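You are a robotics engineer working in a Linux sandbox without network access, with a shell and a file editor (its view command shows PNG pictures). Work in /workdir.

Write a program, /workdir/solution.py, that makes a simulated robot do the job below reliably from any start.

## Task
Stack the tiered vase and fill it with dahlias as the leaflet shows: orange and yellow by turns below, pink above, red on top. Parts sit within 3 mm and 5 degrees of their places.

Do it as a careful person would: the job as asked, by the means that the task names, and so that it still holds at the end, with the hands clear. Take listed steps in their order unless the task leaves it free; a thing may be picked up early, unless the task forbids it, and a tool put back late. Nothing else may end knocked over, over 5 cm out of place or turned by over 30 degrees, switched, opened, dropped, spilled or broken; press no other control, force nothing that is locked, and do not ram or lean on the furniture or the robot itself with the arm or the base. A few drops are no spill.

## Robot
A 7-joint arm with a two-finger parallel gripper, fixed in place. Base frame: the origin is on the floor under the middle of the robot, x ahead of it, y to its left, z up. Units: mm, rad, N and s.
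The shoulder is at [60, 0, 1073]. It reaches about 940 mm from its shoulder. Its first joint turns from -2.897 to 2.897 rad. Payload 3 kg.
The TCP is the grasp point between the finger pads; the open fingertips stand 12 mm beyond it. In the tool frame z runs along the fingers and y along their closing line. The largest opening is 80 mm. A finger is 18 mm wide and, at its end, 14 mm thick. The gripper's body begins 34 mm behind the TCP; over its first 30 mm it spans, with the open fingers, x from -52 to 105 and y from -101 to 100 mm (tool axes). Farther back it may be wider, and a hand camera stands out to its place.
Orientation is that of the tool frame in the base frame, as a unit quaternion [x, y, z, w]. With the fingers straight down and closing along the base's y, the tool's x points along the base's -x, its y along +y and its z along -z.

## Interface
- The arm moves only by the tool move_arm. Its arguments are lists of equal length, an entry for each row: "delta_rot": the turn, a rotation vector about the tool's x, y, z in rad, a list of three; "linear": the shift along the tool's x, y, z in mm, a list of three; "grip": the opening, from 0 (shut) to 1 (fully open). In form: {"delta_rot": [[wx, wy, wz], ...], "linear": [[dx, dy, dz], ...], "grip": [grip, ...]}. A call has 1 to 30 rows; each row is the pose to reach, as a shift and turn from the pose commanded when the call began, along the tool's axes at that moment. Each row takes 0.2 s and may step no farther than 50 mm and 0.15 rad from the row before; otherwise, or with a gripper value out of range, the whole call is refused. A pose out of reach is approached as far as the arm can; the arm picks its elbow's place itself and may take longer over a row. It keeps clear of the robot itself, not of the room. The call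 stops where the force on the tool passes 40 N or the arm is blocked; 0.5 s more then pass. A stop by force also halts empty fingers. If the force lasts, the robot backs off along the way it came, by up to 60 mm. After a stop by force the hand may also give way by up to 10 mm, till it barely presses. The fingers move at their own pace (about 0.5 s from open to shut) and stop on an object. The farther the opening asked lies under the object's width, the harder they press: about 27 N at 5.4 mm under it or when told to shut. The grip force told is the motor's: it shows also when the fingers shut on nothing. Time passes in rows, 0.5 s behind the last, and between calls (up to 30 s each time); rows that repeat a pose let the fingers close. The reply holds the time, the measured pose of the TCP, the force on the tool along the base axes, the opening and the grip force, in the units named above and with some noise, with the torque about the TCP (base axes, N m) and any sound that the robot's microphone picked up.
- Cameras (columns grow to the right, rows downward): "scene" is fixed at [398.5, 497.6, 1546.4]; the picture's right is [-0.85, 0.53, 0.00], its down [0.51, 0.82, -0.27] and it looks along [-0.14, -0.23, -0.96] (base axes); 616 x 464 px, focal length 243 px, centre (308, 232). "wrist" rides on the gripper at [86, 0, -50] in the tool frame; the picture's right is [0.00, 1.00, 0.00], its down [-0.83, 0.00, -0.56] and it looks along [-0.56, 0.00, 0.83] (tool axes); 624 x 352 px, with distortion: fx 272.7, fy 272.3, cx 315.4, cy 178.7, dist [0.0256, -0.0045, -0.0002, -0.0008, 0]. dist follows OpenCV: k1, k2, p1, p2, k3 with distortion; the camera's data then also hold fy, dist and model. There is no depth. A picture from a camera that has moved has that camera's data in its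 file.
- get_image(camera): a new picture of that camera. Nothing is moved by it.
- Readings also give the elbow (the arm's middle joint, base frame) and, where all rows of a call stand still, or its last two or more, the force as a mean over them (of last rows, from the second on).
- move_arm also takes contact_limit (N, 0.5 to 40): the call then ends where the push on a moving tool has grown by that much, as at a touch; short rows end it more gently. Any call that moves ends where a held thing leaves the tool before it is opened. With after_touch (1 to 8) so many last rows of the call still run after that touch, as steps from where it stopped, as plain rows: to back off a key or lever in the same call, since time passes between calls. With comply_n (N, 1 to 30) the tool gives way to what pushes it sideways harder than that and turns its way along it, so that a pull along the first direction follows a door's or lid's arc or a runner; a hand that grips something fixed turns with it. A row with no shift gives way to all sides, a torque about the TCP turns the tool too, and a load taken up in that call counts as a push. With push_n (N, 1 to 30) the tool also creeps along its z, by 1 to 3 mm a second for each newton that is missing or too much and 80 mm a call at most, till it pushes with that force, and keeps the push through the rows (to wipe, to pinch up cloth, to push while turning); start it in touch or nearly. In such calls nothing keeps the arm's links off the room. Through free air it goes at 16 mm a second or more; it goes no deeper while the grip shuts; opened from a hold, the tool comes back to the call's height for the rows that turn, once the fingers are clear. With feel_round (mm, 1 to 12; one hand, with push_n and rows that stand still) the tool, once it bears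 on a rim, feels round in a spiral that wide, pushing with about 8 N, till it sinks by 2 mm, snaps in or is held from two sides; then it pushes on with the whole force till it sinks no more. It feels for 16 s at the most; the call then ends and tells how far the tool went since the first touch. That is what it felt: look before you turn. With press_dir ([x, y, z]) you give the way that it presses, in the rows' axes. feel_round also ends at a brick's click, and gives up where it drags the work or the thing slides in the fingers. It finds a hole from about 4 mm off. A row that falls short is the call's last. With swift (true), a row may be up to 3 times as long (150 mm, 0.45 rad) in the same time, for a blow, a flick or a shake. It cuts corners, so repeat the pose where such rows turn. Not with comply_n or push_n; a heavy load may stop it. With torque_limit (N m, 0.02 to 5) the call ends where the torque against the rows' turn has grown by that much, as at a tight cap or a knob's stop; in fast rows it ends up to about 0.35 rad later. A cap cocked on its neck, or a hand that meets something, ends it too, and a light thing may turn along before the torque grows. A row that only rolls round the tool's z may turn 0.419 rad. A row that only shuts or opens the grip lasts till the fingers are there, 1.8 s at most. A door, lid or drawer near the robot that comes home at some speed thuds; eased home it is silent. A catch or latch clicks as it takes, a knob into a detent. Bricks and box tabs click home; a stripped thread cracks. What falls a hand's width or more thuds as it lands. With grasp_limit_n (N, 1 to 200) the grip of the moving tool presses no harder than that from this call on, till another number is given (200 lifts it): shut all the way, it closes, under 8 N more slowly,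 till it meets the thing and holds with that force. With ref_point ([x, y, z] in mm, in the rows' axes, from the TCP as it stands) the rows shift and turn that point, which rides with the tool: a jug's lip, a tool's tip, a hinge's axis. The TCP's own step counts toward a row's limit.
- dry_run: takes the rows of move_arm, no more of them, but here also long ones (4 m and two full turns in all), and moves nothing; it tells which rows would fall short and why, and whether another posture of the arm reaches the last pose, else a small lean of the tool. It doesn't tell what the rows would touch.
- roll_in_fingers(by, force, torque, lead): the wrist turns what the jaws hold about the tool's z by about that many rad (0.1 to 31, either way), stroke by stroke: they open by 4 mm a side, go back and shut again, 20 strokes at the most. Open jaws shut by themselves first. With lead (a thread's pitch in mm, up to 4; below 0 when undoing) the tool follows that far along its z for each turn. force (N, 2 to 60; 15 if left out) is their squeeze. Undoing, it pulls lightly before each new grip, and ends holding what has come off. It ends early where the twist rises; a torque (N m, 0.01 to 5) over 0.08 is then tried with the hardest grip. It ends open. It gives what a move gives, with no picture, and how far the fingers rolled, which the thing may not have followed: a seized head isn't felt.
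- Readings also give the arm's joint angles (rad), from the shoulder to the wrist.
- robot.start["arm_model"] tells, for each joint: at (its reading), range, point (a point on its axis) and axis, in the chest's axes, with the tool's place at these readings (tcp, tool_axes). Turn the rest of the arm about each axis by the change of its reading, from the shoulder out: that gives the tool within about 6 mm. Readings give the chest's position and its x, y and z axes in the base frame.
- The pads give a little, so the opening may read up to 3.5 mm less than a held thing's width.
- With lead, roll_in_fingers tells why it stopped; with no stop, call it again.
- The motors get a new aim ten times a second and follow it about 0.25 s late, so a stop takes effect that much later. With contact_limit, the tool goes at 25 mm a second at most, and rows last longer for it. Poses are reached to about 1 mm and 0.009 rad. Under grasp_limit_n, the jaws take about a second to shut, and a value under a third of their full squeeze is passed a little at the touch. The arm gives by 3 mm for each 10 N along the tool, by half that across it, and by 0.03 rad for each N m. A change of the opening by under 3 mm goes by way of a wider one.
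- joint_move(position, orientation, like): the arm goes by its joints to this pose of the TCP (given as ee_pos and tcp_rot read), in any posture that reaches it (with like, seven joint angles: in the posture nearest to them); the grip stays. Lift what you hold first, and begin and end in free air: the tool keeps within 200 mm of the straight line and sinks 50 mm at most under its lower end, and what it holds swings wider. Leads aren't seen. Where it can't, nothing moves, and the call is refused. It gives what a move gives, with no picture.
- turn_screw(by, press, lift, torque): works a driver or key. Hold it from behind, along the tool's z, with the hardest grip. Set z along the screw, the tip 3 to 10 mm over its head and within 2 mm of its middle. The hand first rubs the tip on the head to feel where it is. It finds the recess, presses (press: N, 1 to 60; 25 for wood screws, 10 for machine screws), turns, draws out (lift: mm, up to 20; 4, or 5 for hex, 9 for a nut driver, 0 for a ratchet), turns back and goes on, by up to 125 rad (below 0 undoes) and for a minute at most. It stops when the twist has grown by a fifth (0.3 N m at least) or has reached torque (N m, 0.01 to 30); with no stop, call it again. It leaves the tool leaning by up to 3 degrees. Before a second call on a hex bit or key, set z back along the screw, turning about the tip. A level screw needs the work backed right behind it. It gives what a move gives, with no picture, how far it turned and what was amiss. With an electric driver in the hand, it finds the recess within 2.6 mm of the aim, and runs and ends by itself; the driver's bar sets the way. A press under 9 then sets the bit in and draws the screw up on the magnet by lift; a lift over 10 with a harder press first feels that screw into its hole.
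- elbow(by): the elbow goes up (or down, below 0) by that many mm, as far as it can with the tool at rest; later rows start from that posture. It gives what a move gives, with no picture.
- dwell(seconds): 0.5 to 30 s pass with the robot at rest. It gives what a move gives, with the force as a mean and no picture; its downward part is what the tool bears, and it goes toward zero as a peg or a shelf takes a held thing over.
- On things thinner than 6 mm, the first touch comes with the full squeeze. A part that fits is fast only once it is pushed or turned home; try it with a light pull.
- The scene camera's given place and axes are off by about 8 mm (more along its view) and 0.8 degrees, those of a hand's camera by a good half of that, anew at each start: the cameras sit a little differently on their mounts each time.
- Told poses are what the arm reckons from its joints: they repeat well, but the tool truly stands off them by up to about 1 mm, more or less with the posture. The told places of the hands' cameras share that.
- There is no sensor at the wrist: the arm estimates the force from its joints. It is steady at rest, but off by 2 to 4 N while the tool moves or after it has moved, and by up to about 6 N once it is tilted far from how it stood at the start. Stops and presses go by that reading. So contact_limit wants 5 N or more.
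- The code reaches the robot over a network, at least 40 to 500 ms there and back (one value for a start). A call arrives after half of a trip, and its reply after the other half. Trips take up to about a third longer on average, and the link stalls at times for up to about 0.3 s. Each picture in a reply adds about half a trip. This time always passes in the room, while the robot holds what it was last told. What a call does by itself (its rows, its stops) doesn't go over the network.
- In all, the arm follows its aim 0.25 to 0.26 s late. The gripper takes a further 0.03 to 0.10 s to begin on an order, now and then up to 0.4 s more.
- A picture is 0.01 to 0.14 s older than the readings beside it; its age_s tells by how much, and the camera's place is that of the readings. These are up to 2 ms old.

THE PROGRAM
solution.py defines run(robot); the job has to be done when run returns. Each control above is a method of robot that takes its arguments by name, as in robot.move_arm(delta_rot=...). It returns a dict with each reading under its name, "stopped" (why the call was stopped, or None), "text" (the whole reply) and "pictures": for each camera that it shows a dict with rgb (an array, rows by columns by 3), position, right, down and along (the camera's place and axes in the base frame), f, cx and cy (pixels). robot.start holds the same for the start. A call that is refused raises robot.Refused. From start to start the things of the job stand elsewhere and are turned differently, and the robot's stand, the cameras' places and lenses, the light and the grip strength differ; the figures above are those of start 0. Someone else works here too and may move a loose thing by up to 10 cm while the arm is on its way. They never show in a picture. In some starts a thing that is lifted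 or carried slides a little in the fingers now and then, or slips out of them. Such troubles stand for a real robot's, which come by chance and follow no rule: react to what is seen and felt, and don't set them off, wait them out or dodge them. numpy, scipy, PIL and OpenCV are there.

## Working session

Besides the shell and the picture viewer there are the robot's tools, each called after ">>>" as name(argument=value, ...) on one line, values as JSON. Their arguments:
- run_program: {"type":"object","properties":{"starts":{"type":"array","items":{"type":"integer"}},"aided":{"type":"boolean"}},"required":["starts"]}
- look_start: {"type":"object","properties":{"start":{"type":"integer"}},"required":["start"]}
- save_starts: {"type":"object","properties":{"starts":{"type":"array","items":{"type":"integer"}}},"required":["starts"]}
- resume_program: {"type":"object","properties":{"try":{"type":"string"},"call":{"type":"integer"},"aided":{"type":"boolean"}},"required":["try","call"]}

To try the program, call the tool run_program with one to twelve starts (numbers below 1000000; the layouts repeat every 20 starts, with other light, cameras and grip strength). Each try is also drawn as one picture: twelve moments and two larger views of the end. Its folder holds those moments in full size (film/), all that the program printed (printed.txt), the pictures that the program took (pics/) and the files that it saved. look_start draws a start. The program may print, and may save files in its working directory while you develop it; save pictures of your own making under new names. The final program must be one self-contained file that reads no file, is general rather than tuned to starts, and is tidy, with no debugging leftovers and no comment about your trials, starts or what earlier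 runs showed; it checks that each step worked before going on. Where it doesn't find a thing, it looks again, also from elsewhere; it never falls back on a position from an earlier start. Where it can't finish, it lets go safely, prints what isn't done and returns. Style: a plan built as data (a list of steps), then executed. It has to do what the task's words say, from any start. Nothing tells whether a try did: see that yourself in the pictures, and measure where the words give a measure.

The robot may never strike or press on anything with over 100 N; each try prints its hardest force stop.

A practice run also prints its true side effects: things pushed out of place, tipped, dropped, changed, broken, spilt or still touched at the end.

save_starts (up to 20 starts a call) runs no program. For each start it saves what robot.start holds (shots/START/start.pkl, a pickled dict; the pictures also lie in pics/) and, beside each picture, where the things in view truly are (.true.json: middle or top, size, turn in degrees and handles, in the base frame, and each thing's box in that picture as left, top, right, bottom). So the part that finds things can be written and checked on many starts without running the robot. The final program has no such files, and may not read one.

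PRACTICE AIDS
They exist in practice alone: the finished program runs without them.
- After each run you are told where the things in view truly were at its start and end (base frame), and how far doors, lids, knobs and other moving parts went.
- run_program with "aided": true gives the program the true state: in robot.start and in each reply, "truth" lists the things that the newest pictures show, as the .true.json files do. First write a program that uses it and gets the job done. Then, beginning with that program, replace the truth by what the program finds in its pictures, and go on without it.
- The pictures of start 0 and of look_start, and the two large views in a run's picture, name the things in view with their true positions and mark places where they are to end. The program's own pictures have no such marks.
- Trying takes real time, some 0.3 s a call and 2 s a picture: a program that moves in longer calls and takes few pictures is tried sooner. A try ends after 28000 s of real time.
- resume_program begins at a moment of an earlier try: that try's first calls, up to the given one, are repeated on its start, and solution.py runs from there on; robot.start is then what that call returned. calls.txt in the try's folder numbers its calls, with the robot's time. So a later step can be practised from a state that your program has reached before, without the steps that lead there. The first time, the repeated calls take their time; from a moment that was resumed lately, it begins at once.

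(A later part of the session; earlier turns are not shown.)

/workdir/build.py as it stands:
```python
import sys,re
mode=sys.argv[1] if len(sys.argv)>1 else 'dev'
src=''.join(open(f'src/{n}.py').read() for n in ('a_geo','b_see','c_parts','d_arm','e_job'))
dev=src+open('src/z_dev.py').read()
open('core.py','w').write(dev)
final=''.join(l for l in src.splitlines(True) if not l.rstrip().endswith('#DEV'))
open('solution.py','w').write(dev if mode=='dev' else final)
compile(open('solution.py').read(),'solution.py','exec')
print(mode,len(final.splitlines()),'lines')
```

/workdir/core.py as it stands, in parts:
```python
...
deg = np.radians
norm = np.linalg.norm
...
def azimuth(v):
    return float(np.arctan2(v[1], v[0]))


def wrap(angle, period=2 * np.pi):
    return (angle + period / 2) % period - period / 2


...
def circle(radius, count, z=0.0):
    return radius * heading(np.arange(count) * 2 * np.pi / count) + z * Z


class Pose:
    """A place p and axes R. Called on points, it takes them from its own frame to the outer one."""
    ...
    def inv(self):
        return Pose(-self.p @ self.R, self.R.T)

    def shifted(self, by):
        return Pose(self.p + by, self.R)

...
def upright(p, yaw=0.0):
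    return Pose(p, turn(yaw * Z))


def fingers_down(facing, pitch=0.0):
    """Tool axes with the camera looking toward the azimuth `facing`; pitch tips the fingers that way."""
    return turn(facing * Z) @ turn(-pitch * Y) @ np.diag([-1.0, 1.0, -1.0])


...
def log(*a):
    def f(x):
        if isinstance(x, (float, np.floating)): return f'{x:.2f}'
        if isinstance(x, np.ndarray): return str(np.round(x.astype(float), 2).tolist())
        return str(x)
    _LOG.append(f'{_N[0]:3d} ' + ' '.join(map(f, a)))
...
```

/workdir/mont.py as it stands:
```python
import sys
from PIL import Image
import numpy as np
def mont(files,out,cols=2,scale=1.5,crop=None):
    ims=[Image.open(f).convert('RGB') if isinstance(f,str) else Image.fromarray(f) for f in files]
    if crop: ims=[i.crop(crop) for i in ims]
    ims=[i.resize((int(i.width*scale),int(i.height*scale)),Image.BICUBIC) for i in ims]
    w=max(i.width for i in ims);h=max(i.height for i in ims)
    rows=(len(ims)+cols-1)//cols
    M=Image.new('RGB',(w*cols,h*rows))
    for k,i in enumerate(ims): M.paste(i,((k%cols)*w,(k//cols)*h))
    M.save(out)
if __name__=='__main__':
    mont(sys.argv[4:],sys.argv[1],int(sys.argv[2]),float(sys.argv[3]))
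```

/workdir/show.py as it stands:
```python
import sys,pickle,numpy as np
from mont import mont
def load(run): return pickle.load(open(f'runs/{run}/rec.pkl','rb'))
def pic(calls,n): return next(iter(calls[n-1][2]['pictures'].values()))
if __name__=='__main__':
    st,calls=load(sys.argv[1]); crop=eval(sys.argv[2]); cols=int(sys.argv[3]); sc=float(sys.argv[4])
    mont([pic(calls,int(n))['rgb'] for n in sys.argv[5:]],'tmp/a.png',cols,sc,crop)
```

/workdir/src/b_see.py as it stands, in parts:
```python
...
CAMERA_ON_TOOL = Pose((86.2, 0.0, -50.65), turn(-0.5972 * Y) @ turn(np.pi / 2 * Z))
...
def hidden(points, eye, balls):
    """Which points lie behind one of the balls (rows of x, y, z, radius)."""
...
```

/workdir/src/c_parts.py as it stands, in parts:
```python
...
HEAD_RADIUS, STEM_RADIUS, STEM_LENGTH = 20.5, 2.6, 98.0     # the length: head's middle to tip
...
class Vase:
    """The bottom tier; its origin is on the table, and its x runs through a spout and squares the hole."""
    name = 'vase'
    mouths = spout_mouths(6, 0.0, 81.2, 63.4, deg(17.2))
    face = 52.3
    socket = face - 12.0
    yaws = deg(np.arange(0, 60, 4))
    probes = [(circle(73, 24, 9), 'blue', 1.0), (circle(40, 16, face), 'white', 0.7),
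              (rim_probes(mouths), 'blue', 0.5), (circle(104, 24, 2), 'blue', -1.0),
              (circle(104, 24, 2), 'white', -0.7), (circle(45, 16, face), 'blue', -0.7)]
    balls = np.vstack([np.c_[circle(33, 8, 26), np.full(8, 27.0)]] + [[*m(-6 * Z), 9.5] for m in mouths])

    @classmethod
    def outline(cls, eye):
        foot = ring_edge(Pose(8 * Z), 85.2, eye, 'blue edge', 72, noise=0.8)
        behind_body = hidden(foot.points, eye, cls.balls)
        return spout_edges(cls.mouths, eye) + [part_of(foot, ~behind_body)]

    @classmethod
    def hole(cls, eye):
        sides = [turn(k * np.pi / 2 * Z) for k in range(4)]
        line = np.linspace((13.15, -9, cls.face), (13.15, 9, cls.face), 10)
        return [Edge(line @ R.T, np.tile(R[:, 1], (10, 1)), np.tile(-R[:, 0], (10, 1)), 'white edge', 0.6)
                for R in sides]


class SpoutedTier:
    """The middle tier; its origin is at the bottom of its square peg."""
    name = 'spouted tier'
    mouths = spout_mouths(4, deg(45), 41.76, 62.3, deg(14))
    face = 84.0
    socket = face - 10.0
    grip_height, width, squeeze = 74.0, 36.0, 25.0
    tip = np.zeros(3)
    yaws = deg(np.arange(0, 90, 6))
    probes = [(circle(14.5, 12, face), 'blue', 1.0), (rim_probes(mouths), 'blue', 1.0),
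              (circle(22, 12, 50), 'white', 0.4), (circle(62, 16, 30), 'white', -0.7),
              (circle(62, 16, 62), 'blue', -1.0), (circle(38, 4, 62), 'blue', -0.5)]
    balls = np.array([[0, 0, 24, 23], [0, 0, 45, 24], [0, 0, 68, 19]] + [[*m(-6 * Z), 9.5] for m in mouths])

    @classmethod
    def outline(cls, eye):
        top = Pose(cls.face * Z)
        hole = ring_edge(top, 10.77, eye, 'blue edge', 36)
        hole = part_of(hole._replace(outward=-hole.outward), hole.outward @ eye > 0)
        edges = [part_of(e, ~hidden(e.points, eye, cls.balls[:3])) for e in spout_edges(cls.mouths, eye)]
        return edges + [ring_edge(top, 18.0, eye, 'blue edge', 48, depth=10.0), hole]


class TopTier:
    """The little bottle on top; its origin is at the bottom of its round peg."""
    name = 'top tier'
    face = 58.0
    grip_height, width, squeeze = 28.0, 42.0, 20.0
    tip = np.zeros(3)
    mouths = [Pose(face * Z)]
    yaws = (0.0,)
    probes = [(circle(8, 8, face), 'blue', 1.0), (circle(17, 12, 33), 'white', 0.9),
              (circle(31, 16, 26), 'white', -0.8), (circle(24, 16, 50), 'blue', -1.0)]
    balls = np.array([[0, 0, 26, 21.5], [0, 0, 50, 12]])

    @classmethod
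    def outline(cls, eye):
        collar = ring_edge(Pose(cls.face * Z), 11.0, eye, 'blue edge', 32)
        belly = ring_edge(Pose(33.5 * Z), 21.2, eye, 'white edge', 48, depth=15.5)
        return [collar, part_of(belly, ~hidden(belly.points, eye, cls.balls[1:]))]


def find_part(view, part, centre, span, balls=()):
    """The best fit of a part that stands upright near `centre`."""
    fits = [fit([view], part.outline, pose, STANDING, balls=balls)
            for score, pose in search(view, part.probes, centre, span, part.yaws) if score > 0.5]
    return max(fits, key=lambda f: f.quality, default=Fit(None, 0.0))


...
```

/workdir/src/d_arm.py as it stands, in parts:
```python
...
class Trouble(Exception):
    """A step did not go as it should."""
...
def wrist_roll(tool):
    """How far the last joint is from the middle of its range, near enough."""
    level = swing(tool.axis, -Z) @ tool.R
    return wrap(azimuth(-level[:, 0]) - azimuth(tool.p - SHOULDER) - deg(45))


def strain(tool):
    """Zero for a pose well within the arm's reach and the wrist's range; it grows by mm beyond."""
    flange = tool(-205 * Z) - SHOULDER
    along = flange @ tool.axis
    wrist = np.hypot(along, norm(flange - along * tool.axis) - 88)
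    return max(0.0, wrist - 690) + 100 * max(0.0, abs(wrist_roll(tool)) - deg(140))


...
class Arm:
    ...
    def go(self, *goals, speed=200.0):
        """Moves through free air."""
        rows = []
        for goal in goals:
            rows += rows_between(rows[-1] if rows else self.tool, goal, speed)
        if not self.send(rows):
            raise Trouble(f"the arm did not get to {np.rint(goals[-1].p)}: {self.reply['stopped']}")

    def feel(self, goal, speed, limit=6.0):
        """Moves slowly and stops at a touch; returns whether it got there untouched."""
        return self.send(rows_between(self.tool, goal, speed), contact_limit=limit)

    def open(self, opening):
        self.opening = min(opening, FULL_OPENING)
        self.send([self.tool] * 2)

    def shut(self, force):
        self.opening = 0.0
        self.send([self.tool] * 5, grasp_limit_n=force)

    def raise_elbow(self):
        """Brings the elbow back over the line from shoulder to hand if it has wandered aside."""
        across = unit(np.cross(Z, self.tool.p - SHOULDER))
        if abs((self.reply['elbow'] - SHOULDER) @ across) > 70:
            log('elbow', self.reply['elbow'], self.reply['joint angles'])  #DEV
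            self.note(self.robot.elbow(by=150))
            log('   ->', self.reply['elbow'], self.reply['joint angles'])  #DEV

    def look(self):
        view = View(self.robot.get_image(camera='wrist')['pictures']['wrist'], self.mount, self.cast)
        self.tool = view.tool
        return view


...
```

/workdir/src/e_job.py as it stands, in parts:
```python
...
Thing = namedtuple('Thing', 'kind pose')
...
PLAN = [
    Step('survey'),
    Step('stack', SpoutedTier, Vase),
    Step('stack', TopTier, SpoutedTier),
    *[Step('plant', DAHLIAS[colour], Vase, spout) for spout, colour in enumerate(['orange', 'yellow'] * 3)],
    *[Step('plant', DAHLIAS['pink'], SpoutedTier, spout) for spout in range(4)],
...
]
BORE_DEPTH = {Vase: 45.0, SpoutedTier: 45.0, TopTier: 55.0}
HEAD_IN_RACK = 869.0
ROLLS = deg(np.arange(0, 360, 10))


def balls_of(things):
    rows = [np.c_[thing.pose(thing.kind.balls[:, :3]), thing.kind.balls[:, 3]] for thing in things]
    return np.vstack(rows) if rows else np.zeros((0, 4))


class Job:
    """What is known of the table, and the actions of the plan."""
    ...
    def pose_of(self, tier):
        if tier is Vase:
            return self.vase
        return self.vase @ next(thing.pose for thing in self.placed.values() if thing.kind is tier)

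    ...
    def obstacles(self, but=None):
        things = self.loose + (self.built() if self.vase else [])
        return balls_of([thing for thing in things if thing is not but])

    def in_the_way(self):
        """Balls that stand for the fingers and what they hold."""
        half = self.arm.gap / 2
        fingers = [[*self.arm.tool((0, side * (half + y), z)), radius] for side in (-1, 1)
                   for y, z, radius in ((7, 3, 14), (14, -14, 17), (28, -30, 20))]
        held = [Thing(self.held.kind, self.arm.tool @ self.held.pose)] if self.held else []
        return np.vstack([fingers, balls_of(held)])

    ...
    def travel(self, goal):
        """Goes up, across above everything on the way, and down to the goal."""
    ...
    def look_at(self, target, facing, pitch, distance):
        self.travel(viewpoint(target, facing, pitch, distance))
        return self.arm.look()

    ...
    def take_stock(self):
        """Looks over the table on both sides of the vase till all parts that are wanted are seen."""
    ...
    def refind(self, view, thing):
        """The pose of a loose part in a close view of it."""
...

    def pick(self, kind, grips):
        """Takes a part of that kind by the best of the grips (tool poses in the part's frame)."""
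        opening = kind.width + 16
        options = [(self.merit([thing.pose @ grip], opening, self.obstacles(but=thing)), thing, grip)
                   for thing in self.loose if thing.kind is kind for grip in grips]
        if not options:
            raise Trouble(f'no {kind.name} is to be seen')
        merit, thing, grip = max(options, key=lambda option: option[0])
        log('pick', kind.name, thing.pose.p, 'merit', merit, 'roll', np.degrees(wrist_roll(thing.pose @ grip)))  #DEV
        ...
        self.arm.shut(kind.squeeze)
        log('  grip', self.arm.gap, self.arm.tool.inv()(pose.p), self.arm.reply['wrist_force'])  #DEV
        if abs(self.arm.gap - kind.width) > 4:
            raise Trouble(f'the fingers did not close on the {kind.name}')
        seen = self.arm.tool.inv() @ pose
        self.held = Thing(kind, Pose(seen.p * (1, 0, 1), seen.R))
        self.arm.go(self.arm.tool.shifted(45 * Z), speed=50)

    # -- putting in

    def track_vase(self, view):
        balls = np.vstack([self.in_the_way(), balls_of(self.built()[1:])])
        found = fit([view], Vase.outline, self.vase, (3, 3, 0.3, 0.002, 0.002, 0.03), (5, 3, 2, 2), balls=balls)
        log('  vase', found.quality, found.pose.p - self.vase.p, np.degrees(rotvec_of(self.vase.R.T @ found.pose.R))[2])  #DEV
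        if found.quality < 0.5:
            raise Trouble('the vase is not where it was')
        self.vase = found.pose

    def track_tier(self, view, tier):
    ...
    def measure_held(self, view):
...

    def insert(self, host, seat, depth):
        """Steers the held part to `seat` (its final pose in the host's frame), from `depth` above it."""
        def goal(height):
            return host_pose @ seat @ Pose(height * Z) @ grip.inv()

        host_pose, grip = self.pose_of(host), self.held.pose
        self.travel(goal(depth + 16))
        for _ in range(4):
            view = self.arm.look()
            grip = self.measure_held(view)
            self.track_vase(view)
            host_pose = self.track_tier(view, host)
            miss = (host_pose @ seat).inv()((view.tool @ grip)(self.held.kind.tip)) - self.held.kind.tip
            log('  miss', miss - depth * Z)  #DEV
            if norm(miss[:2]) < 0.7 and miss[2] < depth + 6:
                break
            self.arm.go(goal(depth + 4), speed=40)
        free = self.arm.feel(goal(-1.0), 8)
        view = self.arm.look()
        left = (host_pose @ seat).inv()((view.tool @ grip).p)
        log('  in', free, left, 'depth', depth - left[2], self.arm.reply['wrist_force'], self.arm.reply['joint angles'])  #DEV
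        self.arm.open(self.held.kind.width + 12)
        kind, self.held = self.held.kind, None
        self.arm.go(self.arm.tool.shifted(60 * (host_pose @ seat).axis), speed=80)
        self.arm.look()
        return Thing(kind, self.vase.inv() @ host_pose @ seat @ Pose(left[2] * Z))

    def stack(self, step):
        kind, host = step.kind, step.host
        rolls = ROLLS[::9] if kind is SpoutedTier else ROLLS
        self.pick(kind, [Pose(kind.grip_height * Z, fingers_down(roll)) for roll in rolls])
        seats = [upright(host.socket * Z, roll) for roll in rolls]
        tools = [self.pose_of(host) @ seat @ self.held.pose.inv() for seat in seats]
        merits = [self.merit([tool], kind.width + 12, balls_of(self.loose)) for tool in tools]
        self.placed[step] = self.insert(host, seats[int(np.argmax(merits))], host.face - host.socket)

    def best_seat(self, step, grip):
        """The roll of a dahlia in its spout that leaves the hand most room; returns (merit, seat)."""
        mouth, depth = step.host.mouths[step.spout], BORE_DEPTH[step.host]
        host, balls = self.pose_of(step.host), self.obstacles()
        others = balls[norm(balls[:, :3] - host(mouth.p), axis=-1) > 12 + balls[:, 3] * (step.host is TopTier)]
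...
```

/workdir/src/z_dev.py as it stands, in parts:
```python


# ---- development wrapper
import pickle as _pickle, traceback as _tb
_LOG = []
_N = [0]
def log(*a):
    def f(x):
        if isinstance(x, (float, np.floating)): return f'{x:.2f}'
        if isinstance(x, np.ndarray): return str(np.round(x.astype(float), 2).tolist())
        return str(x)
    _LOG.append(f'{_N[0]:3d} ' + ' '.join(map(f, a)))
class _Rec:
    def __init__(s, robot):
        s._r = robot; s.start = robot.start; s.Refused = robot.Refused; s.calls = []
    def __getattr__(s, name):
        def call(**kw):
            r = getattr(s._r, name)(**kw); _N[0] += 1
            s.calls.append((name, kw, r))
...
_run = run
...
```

```bash
cd /workdir && python - <<'EOF'
s=open('src/c_parts.py').read()
s=s.replace("    socket = face - 12.0\n","    socket, bore = face - 12.0, 44.4\n").replace("    socket = face - 10.0\n","    socket, bore = face - 10.0, 37.8\n").replace("    face = 58.0\n","    face, bore = 58.0, 52.0\n")
open('src/c_parts.py','w').write(s)
s=open('src/d_arm.py').read()
s=s.replace("@ across) > 70","@ across) > 130")
open('src/d_arm.py','w').write(s)
s=open('src/e_job.py').read()
s=s.replace("BORE_DEPTH = {Vase: 45.0, SpoutedTier: 45.0, TopTier: 55.0}\n","")
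i=s.index("    def pick(self, kind, grips):"); j=s.index("    # -- putting in")
s=s[:i]+'''    def best_pick(self, kind, grips):
        """The part of that kind, and the grip (a tool pose in its frame), that leave the hand most room."""
        options = []
        for thing in [thing for thing in self.loose if thing.kind is kind]:
            balls = self.obstacles(but=thing)
            for grip in grips:
                tool = thing.pose @ grip
                merit = self.merit([tool], kind.width + 16, balls) - strain(tool.shifted(150 * Z))
                options.append((merit, thing, grip))
        if not options:
            raise Trouble(f'no {kind.name} is to be seen')
        return max(options, key=lambda option: option[0])

    def pick(self, thing, grip):
        kind = thing.kind
        log('pick', kind.name, thing.pose.p, 'roll', np.degrees(wrist_roll(thing.pose @ grip)))  #DEV
        rise = max(65.0, HEAD_IN_RACK + 45 - (thing.pose @ grip).p[2]) * Z
        self.arm.opening = kind.width + 16
        self.travel((thing.pose @ grip).shifted(rise))
        self.arm.raise_elbow()
        self.loose.remove(thing)
        for lift in (rise, 0.45 * rise):
            pose = self.refind(self.arm.look(), thing)
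            if pose is None:
                raise Trouble(f'the {kind.name} is no longer where it was')
            log('  seen', pose.p, pose.p - thing.pose.p)  #DEV
            thing = Thing(kind, pose)
            if lift is rise:
                self.arm.go((pose @ grip).shifted(rise), speed=60)
            if not self.arm.feel((pose @ grip).shifted(0.45 * rise * (lift is rise)), 25, 8):
                raise Trouble(f'the hand met something on its way down to the {kind.name}')
        self.arm.shut(kind.squeeze)
        log('  grip', self.arm.gap, self.arm.tool.inv()(pose.p), self.arm.reply['wrist_force'])  #DEV
        if abs(self.arm.gap - kind.width) > 4:
            raise Trouble(f'the fingers did not close on the {kind.name}')
        seen = self.arm.tool.inv() @ pose
        self.held = Thing(kind, Pose(seen.p * (1, 0, 1), seen.R))
        self.arm.go(self.arm.tool.shifted(45 * Z), speed=50)

'''+s[j:]
i=s.index("    def insert(self, host, seat, depth):")
s=s[:i]+'''    def insert(self, host, seat, depth):
        """Steers the held part into `seat`, its pose in the host's frame at the bottom of a hole."""
        def goal(height, nudge=0 * Z):
            aim = host_pose @ seat @ Pose(height * Z)
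            return (aim @ grip.inv()).shifted(self.arm.tool.R @ nudge)

        def offset(point=0 * Z):
            return (host_pose @ seat).inv()((self.arm.tool @ grip)(point)) - point

        kind, grip, host_pose = self.held.kind, self.held.pose, self.pose_of(host)
        self.travel(goal(depth + 16))
        for nudge in NUDGES:
            for _ in range(4):
                view = self.arm.look()
                grip = self.measure_held(view)
                self.track_vase(view)
                host_pose = self.track_tier(view, host)
                miss = offset(kind.tip) - depth * Z
                log('  miss', miss)  #DEV
                if norm(miss[:2]) < 1.5 and miss[2] < 7:
                    break
                self.arm.go(goal(depth + 4), speed=40)
            else:
                raise Trouble(f'the {kind.name} does not hold still over its hole')
            self.arm.go(goal(depth + 3, nudge), speed=20)
            if self.arm.feel(goal(depth - 5, nudge), 6) and depth > 20:
                self.arm.feel(goal(5), 20)
            if offset()[2] < depth - 3:
                self.arm.feel(goal(-0.5 - 5 * (host is TopTier)), 6)
            log('  in', offset(), self.arm.reply['wrist_force'], self.arm.reply['joint angles'])  #DEV
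            if offset()[2] < 1.8 + 25 * (host is TopTier):
                break
            self.arm.go(goal(depth + 5), speed=40)
        else:
            raise Trouble(f'the {kind.name} does not go into its hole')
        self.arm.look()
        self.arm.open(kind.width + 12)
        self.held = None
        self.arm.go(self.arm.tool.shifted(60 * (host_pose @ seat).axis), speed=80)
        self.arm.look()
        return Thing(kind, self.vase.inv() @ host_pose @ seat)

    def stack(self, step):
        kind, host = step.kind, step.host
        rolls = ROLLS[::9] if kind is SpoutedTier else ROLLS
        if not self.held:
            self.pick(*self.best_pick(kind, [Pose(kind.grip_height * Z, fingers_down(roll)) for roll in rolls])[1:])
        seats = [upright(host.socket * Z, roll) for roll in rolls]
        tools = [self.pose_of(host) @ seat @ self.held.pose.inv() for seat in seats]
        merits = [self.merit([tool], kind.width + 12, balls_of(self.loose)) for tool in tools]
        self.placed[step] = self.insert(host, seats[int(np.argmax(merits))], host.face - host.socket)

    def best_seat(self, step, grip):
        """The roll of a dahlia in its spout that leaves the hand most room; returns (merit, seat)."""
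        mouth, depth = step.host.mouths[step.spout], step.host.bore
        host, balls = self.pose_of(step.host), self.obstacles()
        others = balls[norm(balls[:, :3] - host(mouth.p), axis=-1) > 12]
        options = []
        for roll in ROLLS:
            seat = mouth @ upright((STEM_LENGTH - depth) * Z, roll)
            tools = [host @ seat @ Pose(height * Z) @ grip.inv() for height in (0, depth + 16)]
            blind = hidden((host @ mouth)(circle(8, 6)), tools[1](CAMERA_ON_TOOL.p), others).mean()
            options.append((self.merit(tools, 52, balls) - 20 * blind, seat))
        return max(options, key=lambda option: option[0])

    def plant(self, step):
        if not self.held:
            options = []
            for pitch in deg([0, 8, 16, -8, 24]):
                merit, thing, grip = self.best_pick(step.kind, [Pose(R=fingers_down(roll, -pitch)) for roll in ROLLS])
                merit = min(merit, self.best_seat(step, grip.inv())[0]) - 20 * abs(pitch)
                options.append((merit, thing, grip))
            log('plant', step.kind.name, step.host.name, step.spout, np.array([o[0] for o in options]))  #DEV
            self.pick(*max(options, key=lambda option: option[0])[1:])
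        self.placed[step] = self.insert(step.host, self.best_seat(step, self.held.pose)[1], step.host.bore)

    def recover(self):
        """Gets the hand clear after a trouble and looks the table over again."""
        if self.held and abs(self.arm.gap - self.held.kind.width) > 6:
            self.held = None
        if not self.held:
            self.arm.open(self.arm.gap + 12 if self.arm.gap > 30 else 56)
        self.arm.go(self.arm.tool.shifted(max(0.0, 1000 - self.arm.tool.p[2]) * Z), speed=100)
        self.arm.robot.get_image(camera='scene')  #DEV
        self.arm.look()  #DEV
        view = self.look_at(self.vase.p, azimuth(self.back), deg(-15), 370)
        found = find_part(view, Vase, self.vase.p, 150, self.in_the_way())
        log('revase', found.quality, found.pose.p - self.vase.p)  #DEV
        if found.quality > 0.4:
            yaw = azimuth(self.vase.R[:, 0])
            self.vase = upright(found.pose.p, yaw + wrap(azimuth(found.pose.R[:, 0]) - yaw, deg(60)))
        if not self.held:
            self.take_stock()


def run(robot):
    job = Job(robot)
    for step in PLAN:
        for attempt in range(3):
            try:
                if attempt and job.vase:
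                    job.recover()
                getattr(job, step.action)(step)
                break
            except Trouble as trouble:
                log('TROUBLE', trouble)  #DEV
                print(trouble)
        else:
            return
'''
s=s.replace("ROLLS = deg(np.arange(0, 360, 10))\n","ROLLS = deg(np.arange(0, 360, 10))\nNUDGES = np.array([(0, 0, 0), (0, 0, 0), (1.5, 0, 0), (-1.5, 0, 0), (0, 1.2, 0), (0, -1.2, 0), (3, 0, 0), (-3, 0, 0)])\n")
open('src/e_job.py','w').write(s)
EOF
python build.py
```

```text
dev 944 lines
```

>>> run_program(starts=[0,1,2,3,4,5], aided=true)

```text
start 0: the program ran to its end; ended at 558 s after 298 calls; force stops 0; side effects: none; picture: runs/009_start0/film.png
truly, at the start (base frame, mm): tiered vase middle [283.0, 561.0, 793.0], turned -9.0 degrees; spouted tier middle [58.0, 517.0, 811.0], turned 5.0 degrees; top tier middle [462.0, 465.0, 798.0], turned 5.0 degrees; orange dahlia middle [531.0, 534.0, 829.0], turned 5.0 degrees; yellow dahlia middle [-139.0, 470.0, 829.0], turned 5.0 degrees; orange dahlia middle [-82.0, 566.0, 829.0], turned 5.0 degrees; yellow dahlia middle [606.0, 454.0, 829.0], turned 5.0 degrees; orange dahlia middle [672.0, 460.0, 829.0], turned 5.0 degrees; yellow dahlia middle [-148.0, 560.0, 829.0], turned 5.0 degrees; pink dahlia middle [-16.0, 572.0, 829.0], turned 5.0 degrees; pink dahlia middle [-72.0, 480.0, 829.0], turned 5.0 degrees; pink dahlia middle [662.0, 546.0, 829.0], turned 5.0 degrees; pink dahlia middle [539.0, 444.0, 829.0], turned 5.0 degrees; red dahlia middle [598.0, 544.0, 829.0], turned 5.0 degrees
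truly, at the end (base frame, mm): tiered vase middle [283.0, 561.0, 793.0], turned -9.0 degrees; spouted tier middle [283.0, 561.0, 842.0], turned -98.0 degrees; top tier middle [283.0, 561.0, 903.0], turned 97.0 degrees; orange dahlia middle [252.0, 643.0, 835.0], turned -74.0 degrees; yellow dahlia middle [197.0, 575.0, 835.0], turned -25.0 degrees; orange dahlia middle [369.0, 548.0, 835.0], turned -4.0 degrees; yellow dahlia middle [314.0, 480.0, 835.0], turned 66.0 degrees; orange dahlia middle [228.0, 493.0, 835.0], turned -59.0 degrees; yellow dahlia middle [338.0, 629.0, 835.0], turned -45.0 degrees; pink dahlia middle [324.0, 591.0, 881.0], turned -139.0 degrees; pink dahlia middle [253.0, 602.0, 881.0], turned -15.0 degrees; pink dahlia middle [243.0, 531.0, 881.0], turned -172.0 degrees; pink dahlia middle [314.0, 521.0, 881.0], turned 25.0 degrees; red dahlia middle [598.0, 544.0, 829.0], turned 5.0 degrees; short dahlia rack middle [560.0, 494.0, 781.0], turned 5.0 degrees; pink tulip middle [553.0, 792.0, 781.0], turned 97.0 degrees
the red dahlia is no longer where it was
the red dahlia is no longer where it was
the red dahlia is no longer where it was

start 1: the program ran to its end; ended at 507 s after 301 calls; force stops 0; side effects: none; picture: runs/009_start1/film.png
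truly, at the start (base frame, mm): tiered vase middle [582.0, 155.0, 793.0], turned -49.0 degrees; spouted tier middle [360.0, 307.0, 811.0], turned -55.0 degrees; top tier middle [678.0, 1.0, 798.0], turned -46.0 degrees; orange dahlia middle [775.0, -8.0, 829.0], turned -46.0 degrees; yellow dahlia middle [221.0, 454.0, 829.0], turned -55.0 degrees; orange dahlia middle [333.0, 453.0, 829.0], turned -55.0 degrees; yellow dahlia middle [760.0, -118.0, 829.0], turned -46.0 degrees; orange dahlia middle [807.0, -165.0, 829.0], turned -46.0 degrees; yellow dahlia middle [294.0, 507.0, 829.0], turned -55.0 degrees; pink dahlia middle [371.0, 399.0, 829.0], turned -55.0 degrees; pink dahlia middle [263.0, 401.0, 829.0], turned -55.0 degrees; pink dahlia middle [867.0, -103.0, 829.0], turned -46.0 degrees; pink dahlia middle [710.0, -71.0, 829.0], turned -46.0 degrees; red dahlia middle [825.0, -54.0, 829.0], turned -46.0 degrees; leaflet middle [739.0, 356.0, 893.0], turned -43.0 degrees; long dahlia rack middle [327.0, 388.0, 781.0], turned -55.0 degrees
truly, at the end (base frame, mm): tiered vase middle [582.0, 155.0, 793.0], turned -49.0 degrees; spouted tier middle [582.0, 155.0, 842.0], turned -138.0 degrees; top tier middle [582.0, 155.0, 903.0], turned 46.0 degrees; orange dahlia middle [611.0, 237.0, 835.0], turned -114.0 degrees; yellow dahlia middle [525.0, 221.0, 835.0], turned -65.0 degrees; orange dahlia middle [640.0, 89.0, 835.0], turned -34.0 degrees; yellow dahlia middle [554.0, 72.0, 835.0], turned 25.0 degrees; orange dahlia middle [497.0, 138.0, 835.0], turned -94.0 degrees; yellow dahlia middle [668.0, 171.0, 835.0], turned 108.0 degrees; pink dahlia middle [586.0, 205.0, 881.0], turned -110.0 degrees; pink dahlia middle [532.0, 158.0, 881.0], turned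 -150.0 degrees; pink dahlia middle [580.0, 105.0, 881.0], turned -122.0 degrees; pink dahlia middle [633.0, 152.0, 881.0], turned -71.0 degrees; red dahlia middle [581.0, 154.0, 949.0], turned -45.0 degrees; leaflet middle [739.0, 356.0, 893.0], turned -43.0 degrees; short dahlia rack middle [762.0, -56.0, 781.0], turned -46.0 degrees
the yellow dahlia is no longer where it was

start 2: the program ran to its end; ended at 499 s after 332 calls; force stops 0; side effects: none; picture: runs/009_start2/film.png
truly, at the start (base frame, mm): tiered vase middle [303.0, 583.0, 793.0], turned -1.0 degrees; spouted tier middle [102.0, 512.0, 811.0], turned -5.0 degrees; top tier middle [476.0, 473.0, 798.0], turned -3.0 degrees; orange dahlia middle [552.0, 532.0, 829.0], turned -3.0 degrees; yellow dahlia middle [-101.0, 502.0, 829.0], turned -5.0 degrees; orange dahlia middle [-27.0, 586.0, 829.0], turned -5.0 degrees; yellow dahlia middle [617.0, 442.0, 829.0], turned -3.0 degrees; orange dahlia middle [683.0, 440.0, 829.0], turned -3.0 degrees; yellow dahlia middle [-93.0, 592.0, 829.0], turned -5.0 degrees; pink dahlia middle [39.0, 580.0, 829.0], turned -5.0 degrees; pink dahlia middle [-33.0, 500.0, 829.0], turned -5.0 degrees; pink dahlia middle [684.0, 526.0, 829.0], turned -3.0 degrees; pink dahlia middle [548.0, 442.0, 829.0], turned -3.0 degrees; red dahlia middle [621.0, 533.0, 829.0], turned -3.0 degrees
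truly, at the end (base frame, mm): tiered vase middle [303.0, 583.0, 793.0], turned -1.0 degrees; spouted tier middle [303.0, 583.0, 842.0], turned -91.0 degrees; top tier middle [303.0, 583.0, 903.0], turned 88.0 degrees; orange dahlia middle [261.0, 659.0, 835.0], turned -73.0 degrees; yellow dahlia middle [348.0, 657.0, 835.0], turned -53.0 degrees; orange dahlia middle [390.0, 581.0, 835.0], turned 44.0 degrees; orange dahlia middle [258.0, 508.0, 835.0], turned 34.0 degrees; yellow dahlia middle [216.0, 585.0, 835.0], turned -29.0 degrees; pink dahlia middle [268.0, 618.0, 881.0], turned -63.0 degrees; pink dahlia middle [267.0, 547.0, 881.0], turned -91.0 degrees; pink dahlia middle [338.0, 547.0, 881.0], turned -72.0 degrees; pink dahlia middle [339.0, 618.0, 881.0], turned -28.0 degrees; red dahlia middle [303.0, 581.0, 949.0], turned -4.0 degrees; leaflet middle [277.0, 805.0, 893.0], turned -1.0 degrees; short dahlia rack middle [576.0, 488.0, 781.0], turned -3.0 degrees; long dahlia rack middle [19.0, 539.0, 781.0], turned -5.0 degrees
the yellow dahlia is no longer where it was
the yellow dahlia is no longer where it was
the pink dahlia does not hold still over its hole

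start 3: the program ran to its end; ended at 473 s after 296 calls; force stops 0; side effects: none; picture: runs/009_start3/film.png
truly, at the start (base frame, mm): tiered vase middle [605.0, 227.0, 793.0], turned -46.0 degrees; spouted tier middle [379.0, 318.0, 811.0], turned -51.0 degrees; top tier middle [670.0, 19.0, 798.0], turned -45.0 degrees; orange dahlia middle [766.0, 11.0, 829.0], turned -45.0 degrees; yellow dahlia middle [231.0, 456.0, 829.0], turned -51.0 degrees; orange dahlia middle [342.0, 462.0, 829.0], turned -51.0 degrees; yellow dahlia middle [753.0, -99.0, 829.0], turned -45.0 degrees; orange dahlia middle [800.0, -145.0, 829.0], turned -45.0 degrees; yellow dahlia middle [300.0, 513.0, 829.0], turned -51.0 degrees; pink dahlia middle [384.0, 410.0, 829.0], turned -51.0 degrees; pink dahlia middle [277.0, 405.0, 829.0], turned -51.0 degrees; pink dahlia middle [860.0, -83.0, 829.0], turned -45.0 degrees; pink dahlia middle [703.0, -53.0, 829.0], turned -45.0 degrees; red dahlia middle [817.0, -35.0, 829.0], turned -45.0 degrees; short dahlia rack middle [754.0, -37.0, 781.0], turned -45.0 degrees
truly, at the end (base frame, mm): tiered vase middle [605.0, 227.0, 793.0], turned -46.0 degrees; spouted tier middle [605.0, 227.0, 842.0], turned -136.0 degrees; top tier middle [605.0, 227.0, 903.0], turned 49.0 degrees; orange dahlia middle [520.0, 206.0, 835.0], turned -122.0 degrees; yellow dahlia middle [690.0, 248.0, 835.0], turned -87.0 degrees; orange dahlia middle [665.0, 164.0, 835.0], turned -36.0 degrees; yellow dahlia middle [580.0, 143.0, 835.0], turned 28.0 degrees; orange dahlia middle [629.0, 311.0, 835.0], turned -12.0 degrees; yellow dahlia middle [544.0, 290.0, 835.0], turned -80.0 degrees; pink dahlia middle [605.0, 277.0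, 881.0], turned -103.0 degrees; pink dahlia middle [554.0, 228.0, 881.0], turned -141.0 degrees; pink dahlia middle [604.0, 177.0, 881.0], turned -120.0 degrees; pink dahlia middle [655.0, 227.0, 881.0], turned -69.0 degrees; red dahlia middle [606.0, 230.0, 948.0], turned -42.0 degrees; leaflet middle [760.0, 375.0, 893.0], turned -44.0 degrees; short dahlia rack middle [754.0, -37.0, 781.0], turned -45.0 degrees

start 4: the program ran to its end; ended at 502 s after 321 calls; force stops 0; side effects: dahlia is still touched; picture: runs/009_start4/film.png
truly, at the start (base frame, mm): tiered vase middle [267.0, 536.0, 793.0], turned 15.0 degrees; spouted tier middle [71.0, 506.0, 811.0], turned 10.0 degrees; top tier middle [458.0, 467.0, 798.0], turned 1.0 degrees; orange dahlia middle [530.0, 531.0, 829.0], turned 1.0 degrees; yellow dahlia middle [-122.0, 443.0, 829.0], turned 10.0 degrees; orange dahlia middle [-73.0, 544.0, 829.0], turned 10.0 degrees; yellow dahlia middle [601.0, 446.0, 829.0], turned 1.0 degrees; orange dahlia middle [667.0, 449.0, 829.0], turned 1.0 degrees; yellow dahlia middle [-138.0, 532.0, 829.0], turned 10.0 degrees; pink dahlia middle [-8.0, 555.0, 829.0], turned 10.0 degrees; pink dahlia middle [-56.0, 459.0, 829.0], turned 10.0 degrees; pink dahlia middle [663.0, 535.0, 829.0], turned 1.0 degrees; pink dahlia middle [533.0, 441.0, 829.0], turned 1.0 degrees; red dahlia middle [599.0, 537.0, 829.0], turned 1.0 degrees; long dahlia rack middle [-17.0, 511.0, 781.0], turned 10.0 degrees; spray bottle middle [-310.0, 730.0, 895.0], turned -70.0 degrees
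truly, at the end (base frame, mm): tiered vase middle [267.0, 536.0, 793.0], turned 15.0 degrees; spouted tier middle [267.0, 537.0, 842.0], turned -74.0 degrees; top tier middle [267.0, 537.0, 903.0], turned 90.0 degrees; orange dahlia middle [245.0, 452.0, 835.0], turned -52.0 degrees; yellow dahlia middle [289.0, 621.0, 835.0], turned 66.0 degrees; orange dahlia middle [351.0, 560.0, 835.0], turned 41.0 degrees; yellow dahlia middle [329.0, 475.0, 835.0], turned 88.0 degrees; orange dahlia middle [205.0, 598.0, 835.0], turned 47.0 degrees; yellow dahlia middle [183.0, 513.0, 835.0], turned -124.0 degrees; pink dahlia middle [225.0, 561.0, 926.0], turned 25.0 degrees; pink dahlia middle [290.0, 581.0, 881.0], turned -8.0 degrees; pink dahlia middle [663.0, 535.0, 829.0], turned 1.0 degrees; pink dahlia middle [311.0, 512.0, 881.0], turned 42.0 degrees; red dahlia middle [599.0, 537.0, 829.0], turned 1.0 degrees; leaflet middle [270.0, 789.0, 893.0], turned -2.0 degrees; long dahlia rack middle [-17.0, 511.0, 781.0], turned 10.0 degrees
the orange dahlia is no longer where it was
the orange dahlia is no longer where it was
the yellow dahlia is no longer where it was
the yellow dahlia is no longer where it was
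the pink dahlia does not hold still over its hole
the pink dahlia does not hold still over its hole
the pink dahlia does not hold still over its hole

start 5: the program ran to its end; ended at 169 s after 107 calls; force stops 0; side effects: none; picture: runs/009_start5/film.png
truly, at the start (base frame, mm): tiered vase middle [286.0, 541.0, 793.0], turned -25.0 degrees; spouted tier middle [59.0, 502.0, 811.0], turned -2.0 degrees; top tier middle [466.0, 475.0, 798.0], turned -3.0 degrees; orange dahlia middle [543.0, 534.0, 829.0], turned -3.0 degrees; yellow dahlia middle [-143.0, 481.0, 829.0], turned -2.0 degrees; orange dahlia middle [-74.0, 569.0, 829.0], turned -2.0 degrees; yellow dahlia middle [608.0, 445.0, 829.0], turned -3.0 degrees; orange dahlia middle [673.0, 442.0, 829.0], turned -3.0 degrees; yellow dahlia middle [-140.0, 571.0, 829.0], turned -2.0 degrees; pink dahlia middle [-7.0, 567.0, 829.0], turned -2.0 degrees; pink dahlia middle [-75.0, 482.0, 829.0], turned -2.0 degrees; pink dahlia middle [675.0, 528.0, 829.0], turned -3.0 degrees; pink dahlia middle [539.0, 444.0, 829.0], turned -3.0 degrees; red dahlia middle [612.0, 535.0, 829.0], turned -3.0 degrees
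truly, at the end (base frame, mm): tiered vase middle [286.0, 541.0, 793.0], turned -25.0 degrees; spouted tier middle [286.0, 540.0, 842.0], turned -25.0 degrees; top tier middle [286.0, 540.0, 903.0], turned 93.0 degrees; orange dahlia middle [543.0, 534.0, 829.0], turned -3.0 degrees; yellow dahlia middle [-143.0, 481.0, 829.0], turned -2.0 degrees; orange dahlia middle [-74.0, 569.0, 829.0], turned -2.0 degrees; yellow dahlia middle [608.0, 445.0, 829.0], turned -3.0 degrees; orange dahlia middle [365.0, 503.0, 835.0], turned 8.0 degrees; yellow dahlia middle [-140.0, 571.0, 829.0], turned -2.0 degrees; pink dahlia middle [-7.0, 567.0, 829.0], turned -2.0 degrees; pink dahlia middle [-75.0, 482.0, 829.0], turned -2.0 degrees; pink dahlia middle [675.0, 528.0, 829.0], turned -3.0 degrees; pink dahlia middle [539.0, 444.0, 829.0], turned -3.0 degrees; red dahlia middle [612.0, 535.0, 829.0], turned -3.0 degrees; long dahlia rack middle [-25.0, 525.0, 781.0], turned -2.0 degrees; spray bottle middle [-310.0, 730.0, 895.0], turned -70.0 degrees
the yellow dahlia is no longer where it was
the yellow dahlia is no longer where it was
the yellow dahlia is no longer where it was
```

```bash
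cd /workdir; grep -H -E "TROUBLE|SOUND|SHORT|Error|revase|elbow" runs/009_*/log.txt | cut -c6-220
```

```text
009_start0/log.txt:268 TROUBLE the red dahlia is no longer where it was
009_start0/log.txt:274 revase 0.61 [0.17, -0.09, -0.09]
009_start0/log.txt:283 TROUBLE the red dahlia is no longer where it was
009_start0/log.txt:289 revase 0.24 [0.64, -0.35, 0.01]
009_start0/log.txt:298 TROUBLE the red dahlia is no longer where it was
009_start1/log.txt:163 TROUBLE the yellow dahlia is no longer where it was
009_start1/log.txt:169 revase 0.32 [0.08, -0.25, 0.01]
009_start2/log.txt: 75 elbow [141.9, 230.1, 1289.9] [0.937, 0.689, 1.03, 1.824, -0.599, 1.145, -2.513]
009_start2/log.txt: 80 TROUBLE the yellow dahlia is no longer where it was
009_start2/log.txt: 87 revase 0.93 [-0.53, 0.37, 0.2]
009_start2/log.txt: 97 TROUBLE the yellow dahlia is no longer where it was
009_start2/log.txt:104 revase 0.94 [0.07, -0.14, 0.14]
009_start2/log.txt:252 TROUBLE the pink dahlia does not hold still over its hole
009_start2/log.txt:257 revase 0.78 [0.07, -0.25, 0.23]
009_start4/log.txt: 98 TROUBLE the orange dahlia is no longer where it was
009_start4/log.txt:104 revase 0.92 [-0.47, 0.11, 0.21]
009_start4/log.txt:111 TROUBLE the orange dahlia is no longer where it was
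009_start4/log.txt:117 revase 0.92 [-0.08, -0.14, -0.09]
009_start4/log.txt:190 TROUBLE the yellow dahlia is no longer where it was
009_start4/log.txt:196 revase 0.87 [-0.51, 0.03, 0.14]
009_start4/log.txt:205 TROUBLE the yellow dahlia is no longer where it was
009_start4/log.txt:211 revase 0.88 [0.09, -0.18, 0.04]
009_start4/log.txt:293 TROUBLE the pink dahlia does not hold still over its hole
009_start4/log.txt:298 revase 0.21 [13.64, -2.76, -0.08]
009_start4/log.txt:307 TROUBLE the pink dahlia does not hold still over its hole
009_start4/log.txt:312 revase 0.70 [-0.18, 0.31, 0.16]
009_start4/log.txt:321 TROUBLE the pink dahlia does not hold still over its hole
009_start5/log.txt: 77 TROUBLE the yellow dahlia is no longer where it was
009_start5/log.txt: 83 revase 0.29 [2.16, 5.37, 0.08]
009_start5/log.txt: 92 TROUBLE the yellow dahlia is no longer where it was
009_start5/log.txt: 98 revase 0.88 [-0.38, 0.28, 0.01]
009_start5/log.txt:107 TROUBLE the yellow dahlia is no longer where it was
```

```bash
cd /workdir
python - <<'EOF'
from show import *
L=[]
for run,n in [('009_start0',268),('009_start1',163),('009_start2',80),('009_start4',98),('009_start4',190),('009_start5',77),('009_start2',252),('009_start4',293),('009_start4',321)]:
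    st,calls=load(run); L.append(pic(calls,n)['rgb'])
mont(L,'tmp/a.png',3,1)
EOF
sed -n '/^2[4-5][0-9]/p' runs/009_start2/log.txt | cut -c1-170 | head -30; sed -n '/^2[89][0-9]/p' runs/009_start4/log.txt | cut -c1-170 | head -24;  grep -h "  in " runs/009_start[123]/log.txt | cut -c1-60 | paste - - -
```

```text
240   seen [40.49, 578.68, 869.0] [0.22, 0.09, 0.05]
242   grip 38.90 [0.48, -0.5, 0.5] [0.4, -0.7, -0.6]
245   held 0.91 [0.6, -0.15, 0.25] tip [0.07, -5.43, 98.1] turn [3.06, -0.08, 0.0] 38.90
245   vase 0.88 [-0.91, 0.23, 0.11] -0.04
245   tier 0.72 [0.35, -0.2, 0.16] 0.36
245   miss [-0.99, 6.17, 15.41]
247   held 0.89 [0.86, -0.07, 0.01] tip [-7.41, -5.32, 97.52] turn [3.06, -4.61, -0.03] 38.90
247   vase 0.95 [0.13, 0.22, -0.01] 0.06
247   tier 0.65 [0.32, -0.14, 0.15] 0.36
247   miss [-7.07, -2.18, 4.26]
249   held 1.00 [0.77, -0.12, 0.06] tip [0.28, -5.48, 97.92] turn [3.11, -0.06, 0.0] 38.90
249   vase 0.91 [0.15, -0.16, -0.07] -0.07
249   tier 0.68 [0.38, -0.25, 0.05] 0.44
249   miss [7.71, 2.0, 4.87]
251   held 0.88 [0.74, -0.14, 0.13] tip [-7.63, -5.17, 97.64] turn [2.92, -4.67, -0.02] 38.90
251   vase 0.90 [-0.11, 0.14, -0.07] 0.04
251   tier 0.69 [0.31, -0.22, 0.22] 0.34
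251   miss [-8.3, -2.0, 4.1]
252 TROUBLE the pink dahlia does not hold still over its hole
257 revase 0.78 [0.07, -0.25, 0.23]
259   held 0.96 [0.58, -0.14, 0.22] tip [-0.18, -5.38, 98.07] turn [3.05, -0.21, -0.0] 38.90
259   vase 0.90 [0.1, -0.02, 0.01] -0.00
259   tier 0.78 [0.34, -0.19, 0.19] 0.37
259   miss [-0.97, 5.59, 16.02]
281   seen [-6.03, 552.85, 869.14] [0.1, -0.56, 0.02]
283   grip 39.20 [-0.51, -0.42, -0.54] [1.5, 2.8, -0.3]
286   held 0.98 [-0.38, 0.06, -1.34] tip [-4.86, -1.97, 96.53] turn [1.25, -2.77, 0.0] 39.20
286   vase 0.88 [0.19, 0.32, -0.04] 0.03
286   tier 0.63 [-0.16, 0.01, 0.2] 0.80
286   miss [-2.1, 4.58, 16.5]
288   held 0.86 [-0.31, -0.17, -1.2] tip [-10.85, -1.44, 96.23] turn [0.81, -6.32, -0.01] 39.20
288   vase 0.90 [-0.06, -0.35, -0.01] -0.03
288   tier 0.68 [-0.25, 0.15, 0.25] 0.77
288   miss [-5.26, 2.98, 4.48]
290   held 0.88 [-0.32, -0.26, -1.11] tip [-18.75, -0.69, 95.14] turn [0.33, -10.98, -0.02] 39.20
290   vase 0.91 [-0.06, 0.25, 0.04] -0.04
290   tier 0.66 [0.04, 0.22, 0.14] 0.95
290   miss [-6.08, 4.9, 4.54]
292   held 0.65 [-0.57, -0.11, -0.83] tip [-11.22, -0.91, 96.59] turn [0.54, -6.38, -0.12] 39.20
292   vase 0.93 [0.03, -0.21, 0.02] 0.03
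292   tier 0.62 [-0.03, 0.06, 0.06] 0.84
292   miss [5.9, -4.55, 3.6]
293 TROUBLE the pink dahlia does not hold still over its hole
298 revase 0.21 [13.64, -2.76, -0.08]
 30   in [-0.07, -0.07, -0.05] [1.7, -2.4, 0.0] [0.445, 0.30	 49   in [-0.24, 0.09, 0.88] [1.3, 0.5, 0.0] [0.361, 0.234, 	 70   in [-0.42, -0.44, 0.12] [1.0, -0.6, 1.1] [0.288, 0.497
 92   in [-0.54, -0.57, -0.05] [0.6, -0.7, 0.6] [0.459, 0.67	113   in [-0.46, 0.14, -0.01] [0.8, -0.1, 0.6] [0.635, 0.56,	133   in [0.74, -0.27, -0.4] [-0.4, 0.9, -0.1] [0.695, 0.236
154   in [0.36, 0.13, -0.15] [-0.7, -0.2, 0.0] [0.346, 0.058	189   in [-0.44, 0.21, 0.34] [-2.2, 0.2, 1.2] [0.108, 0.169,	209   in [0.06, 0.35, 0.23] [1.2, -0.6, -1.3] [0.351, 0.48, 
234   in [0.45, 0.79, 0.1] [1.2, 0.8, 0.4] [0.387, 0.332, 0.	255   in [-0.25, 0.46, 0.55] [-2.5, 1.6, 1.9] [0.096, 0.033,	277   in [-0.29, -0.19, 0.9] [-1.3, -1.5, 4.5] [-0.016, 0.18
297   in [0.31, -0.39, 11.41] [-0.7, 0.5, 0.5] [0.086, 0.026	 30   in [0.33, -0.43, 0.41] [-0.7, -0.3, -1.8] [0.723, 0.56	 49   in [0.02, 0.18, -0.6] [0.4, -2.4, -1.7] [0.658, 0.525,
 70   in [0.39, -0.39, 0.67] [0.4, 0.5, -1.4] [0.452, 0.838,	125   in [-0.1, -0.66, 0.28] [0.3, -0.4, -0.9] [1.093, 0.96,	146   in [-0.47, -0.02, -0.73] [-0.5, -1.1, -0.9] [1.302, 0.
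168   in [-0.35, -0.48, -0.15] [0.8, -1.2, -0.3] [1.237, 0.4	189   in [-0.2, 0.16, -0.11] [-0.1, -0.9, 0.3] [1.129, 0.248	210   in [-0.6, -0.35, -0.44] [-0.5, -1.5, -0.8] [0.759, 0.3
230   in [-0.21, 0.24, 0.12] [0.2, 0.1, 0.9] [1.063, 0.761, 	265   in [0.73, 0.28, 0.3] [-0.6, -2.0, 0.7] [1.091, 0.597, 	286   in [-0.31, 0.66, -0.1] [0.3, -2.0, 1.5] [0.887, 0.26, 
308   in [-0.22, -0.39, -0.14] [0.4, -1.3, 0.8] [0.656, 0.44	328   in [-0.0, 0.41, 10.76] [1.6, -1.5, 1.0] [0.754, 0.278,	 30   in [0.06, 0.63, 0.2] [0.5, 0.5, 2.0] [0.248, 0.41, 0.1
 49   in [0.23, -0.2, 0.96] [0.5, 0.7, 4.0] [0.18, 0.351, 0.	 70   in [-0.58, -0.64, 0.27] [0.7, -0.5, 1.6] [0.049, 0.592	 92   in [-0.04, 0.24, 0.51] [1.3, 0.5, 1.1] [0.218, 0.899, 
113   in [-0.25, -0.11, 1.12] [1.0, 0.2, 1.7] [0.421, 0.66, 	133   in [-0.25, 0.39, 0.35] [1.9, 0.3, 1.5] [0.314, 0.367, 	154   in [-0.51, -0.2, 0.11] [1.9, -0.6, 1.6] [-0.028, 0.173
174   in [-0.12, -0.37, -0.88] [2.4, -1.3, -0.4] [-0.365, 0.	194   in [-0.03, 0.17, 1.46] [0.8, -0.9, 3.5] [0.028, 0.651,	215   in [-0.13, -0.21, 0.71] [0.5, 0.5, 2.0] [-0.03, 0.536,
236   in [0.13, 0.45, 0.98] [0.9, 0.2, 3.7] [-0.618, 0.305, 	260   in [-0.39, 0.05, 24.17] [-0.1, -0.5, -0.1] [-0.833, 0.	272   in [-0.4, 0.49, 1.14] [0.4, 0.6, -0.1] [-0.688, 0.546,
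292   in [0.49, 0.41, 10.94] [2.4, -0.4, -0.2] [-0.534, 0.34		Traceback (most recent call last):
  File "<stdin>", line 4, in <module>
  File "/workdir/show.py", line 4, in pic
    def pic(calls,n): return next(iter(calls[n-1][2]['pictures'].values()))
                             ~~~~^^^^^^^^^^^^^^^^^^^^^^^^^^^^^^^^^^^^^^^^^^
StopIteration
```

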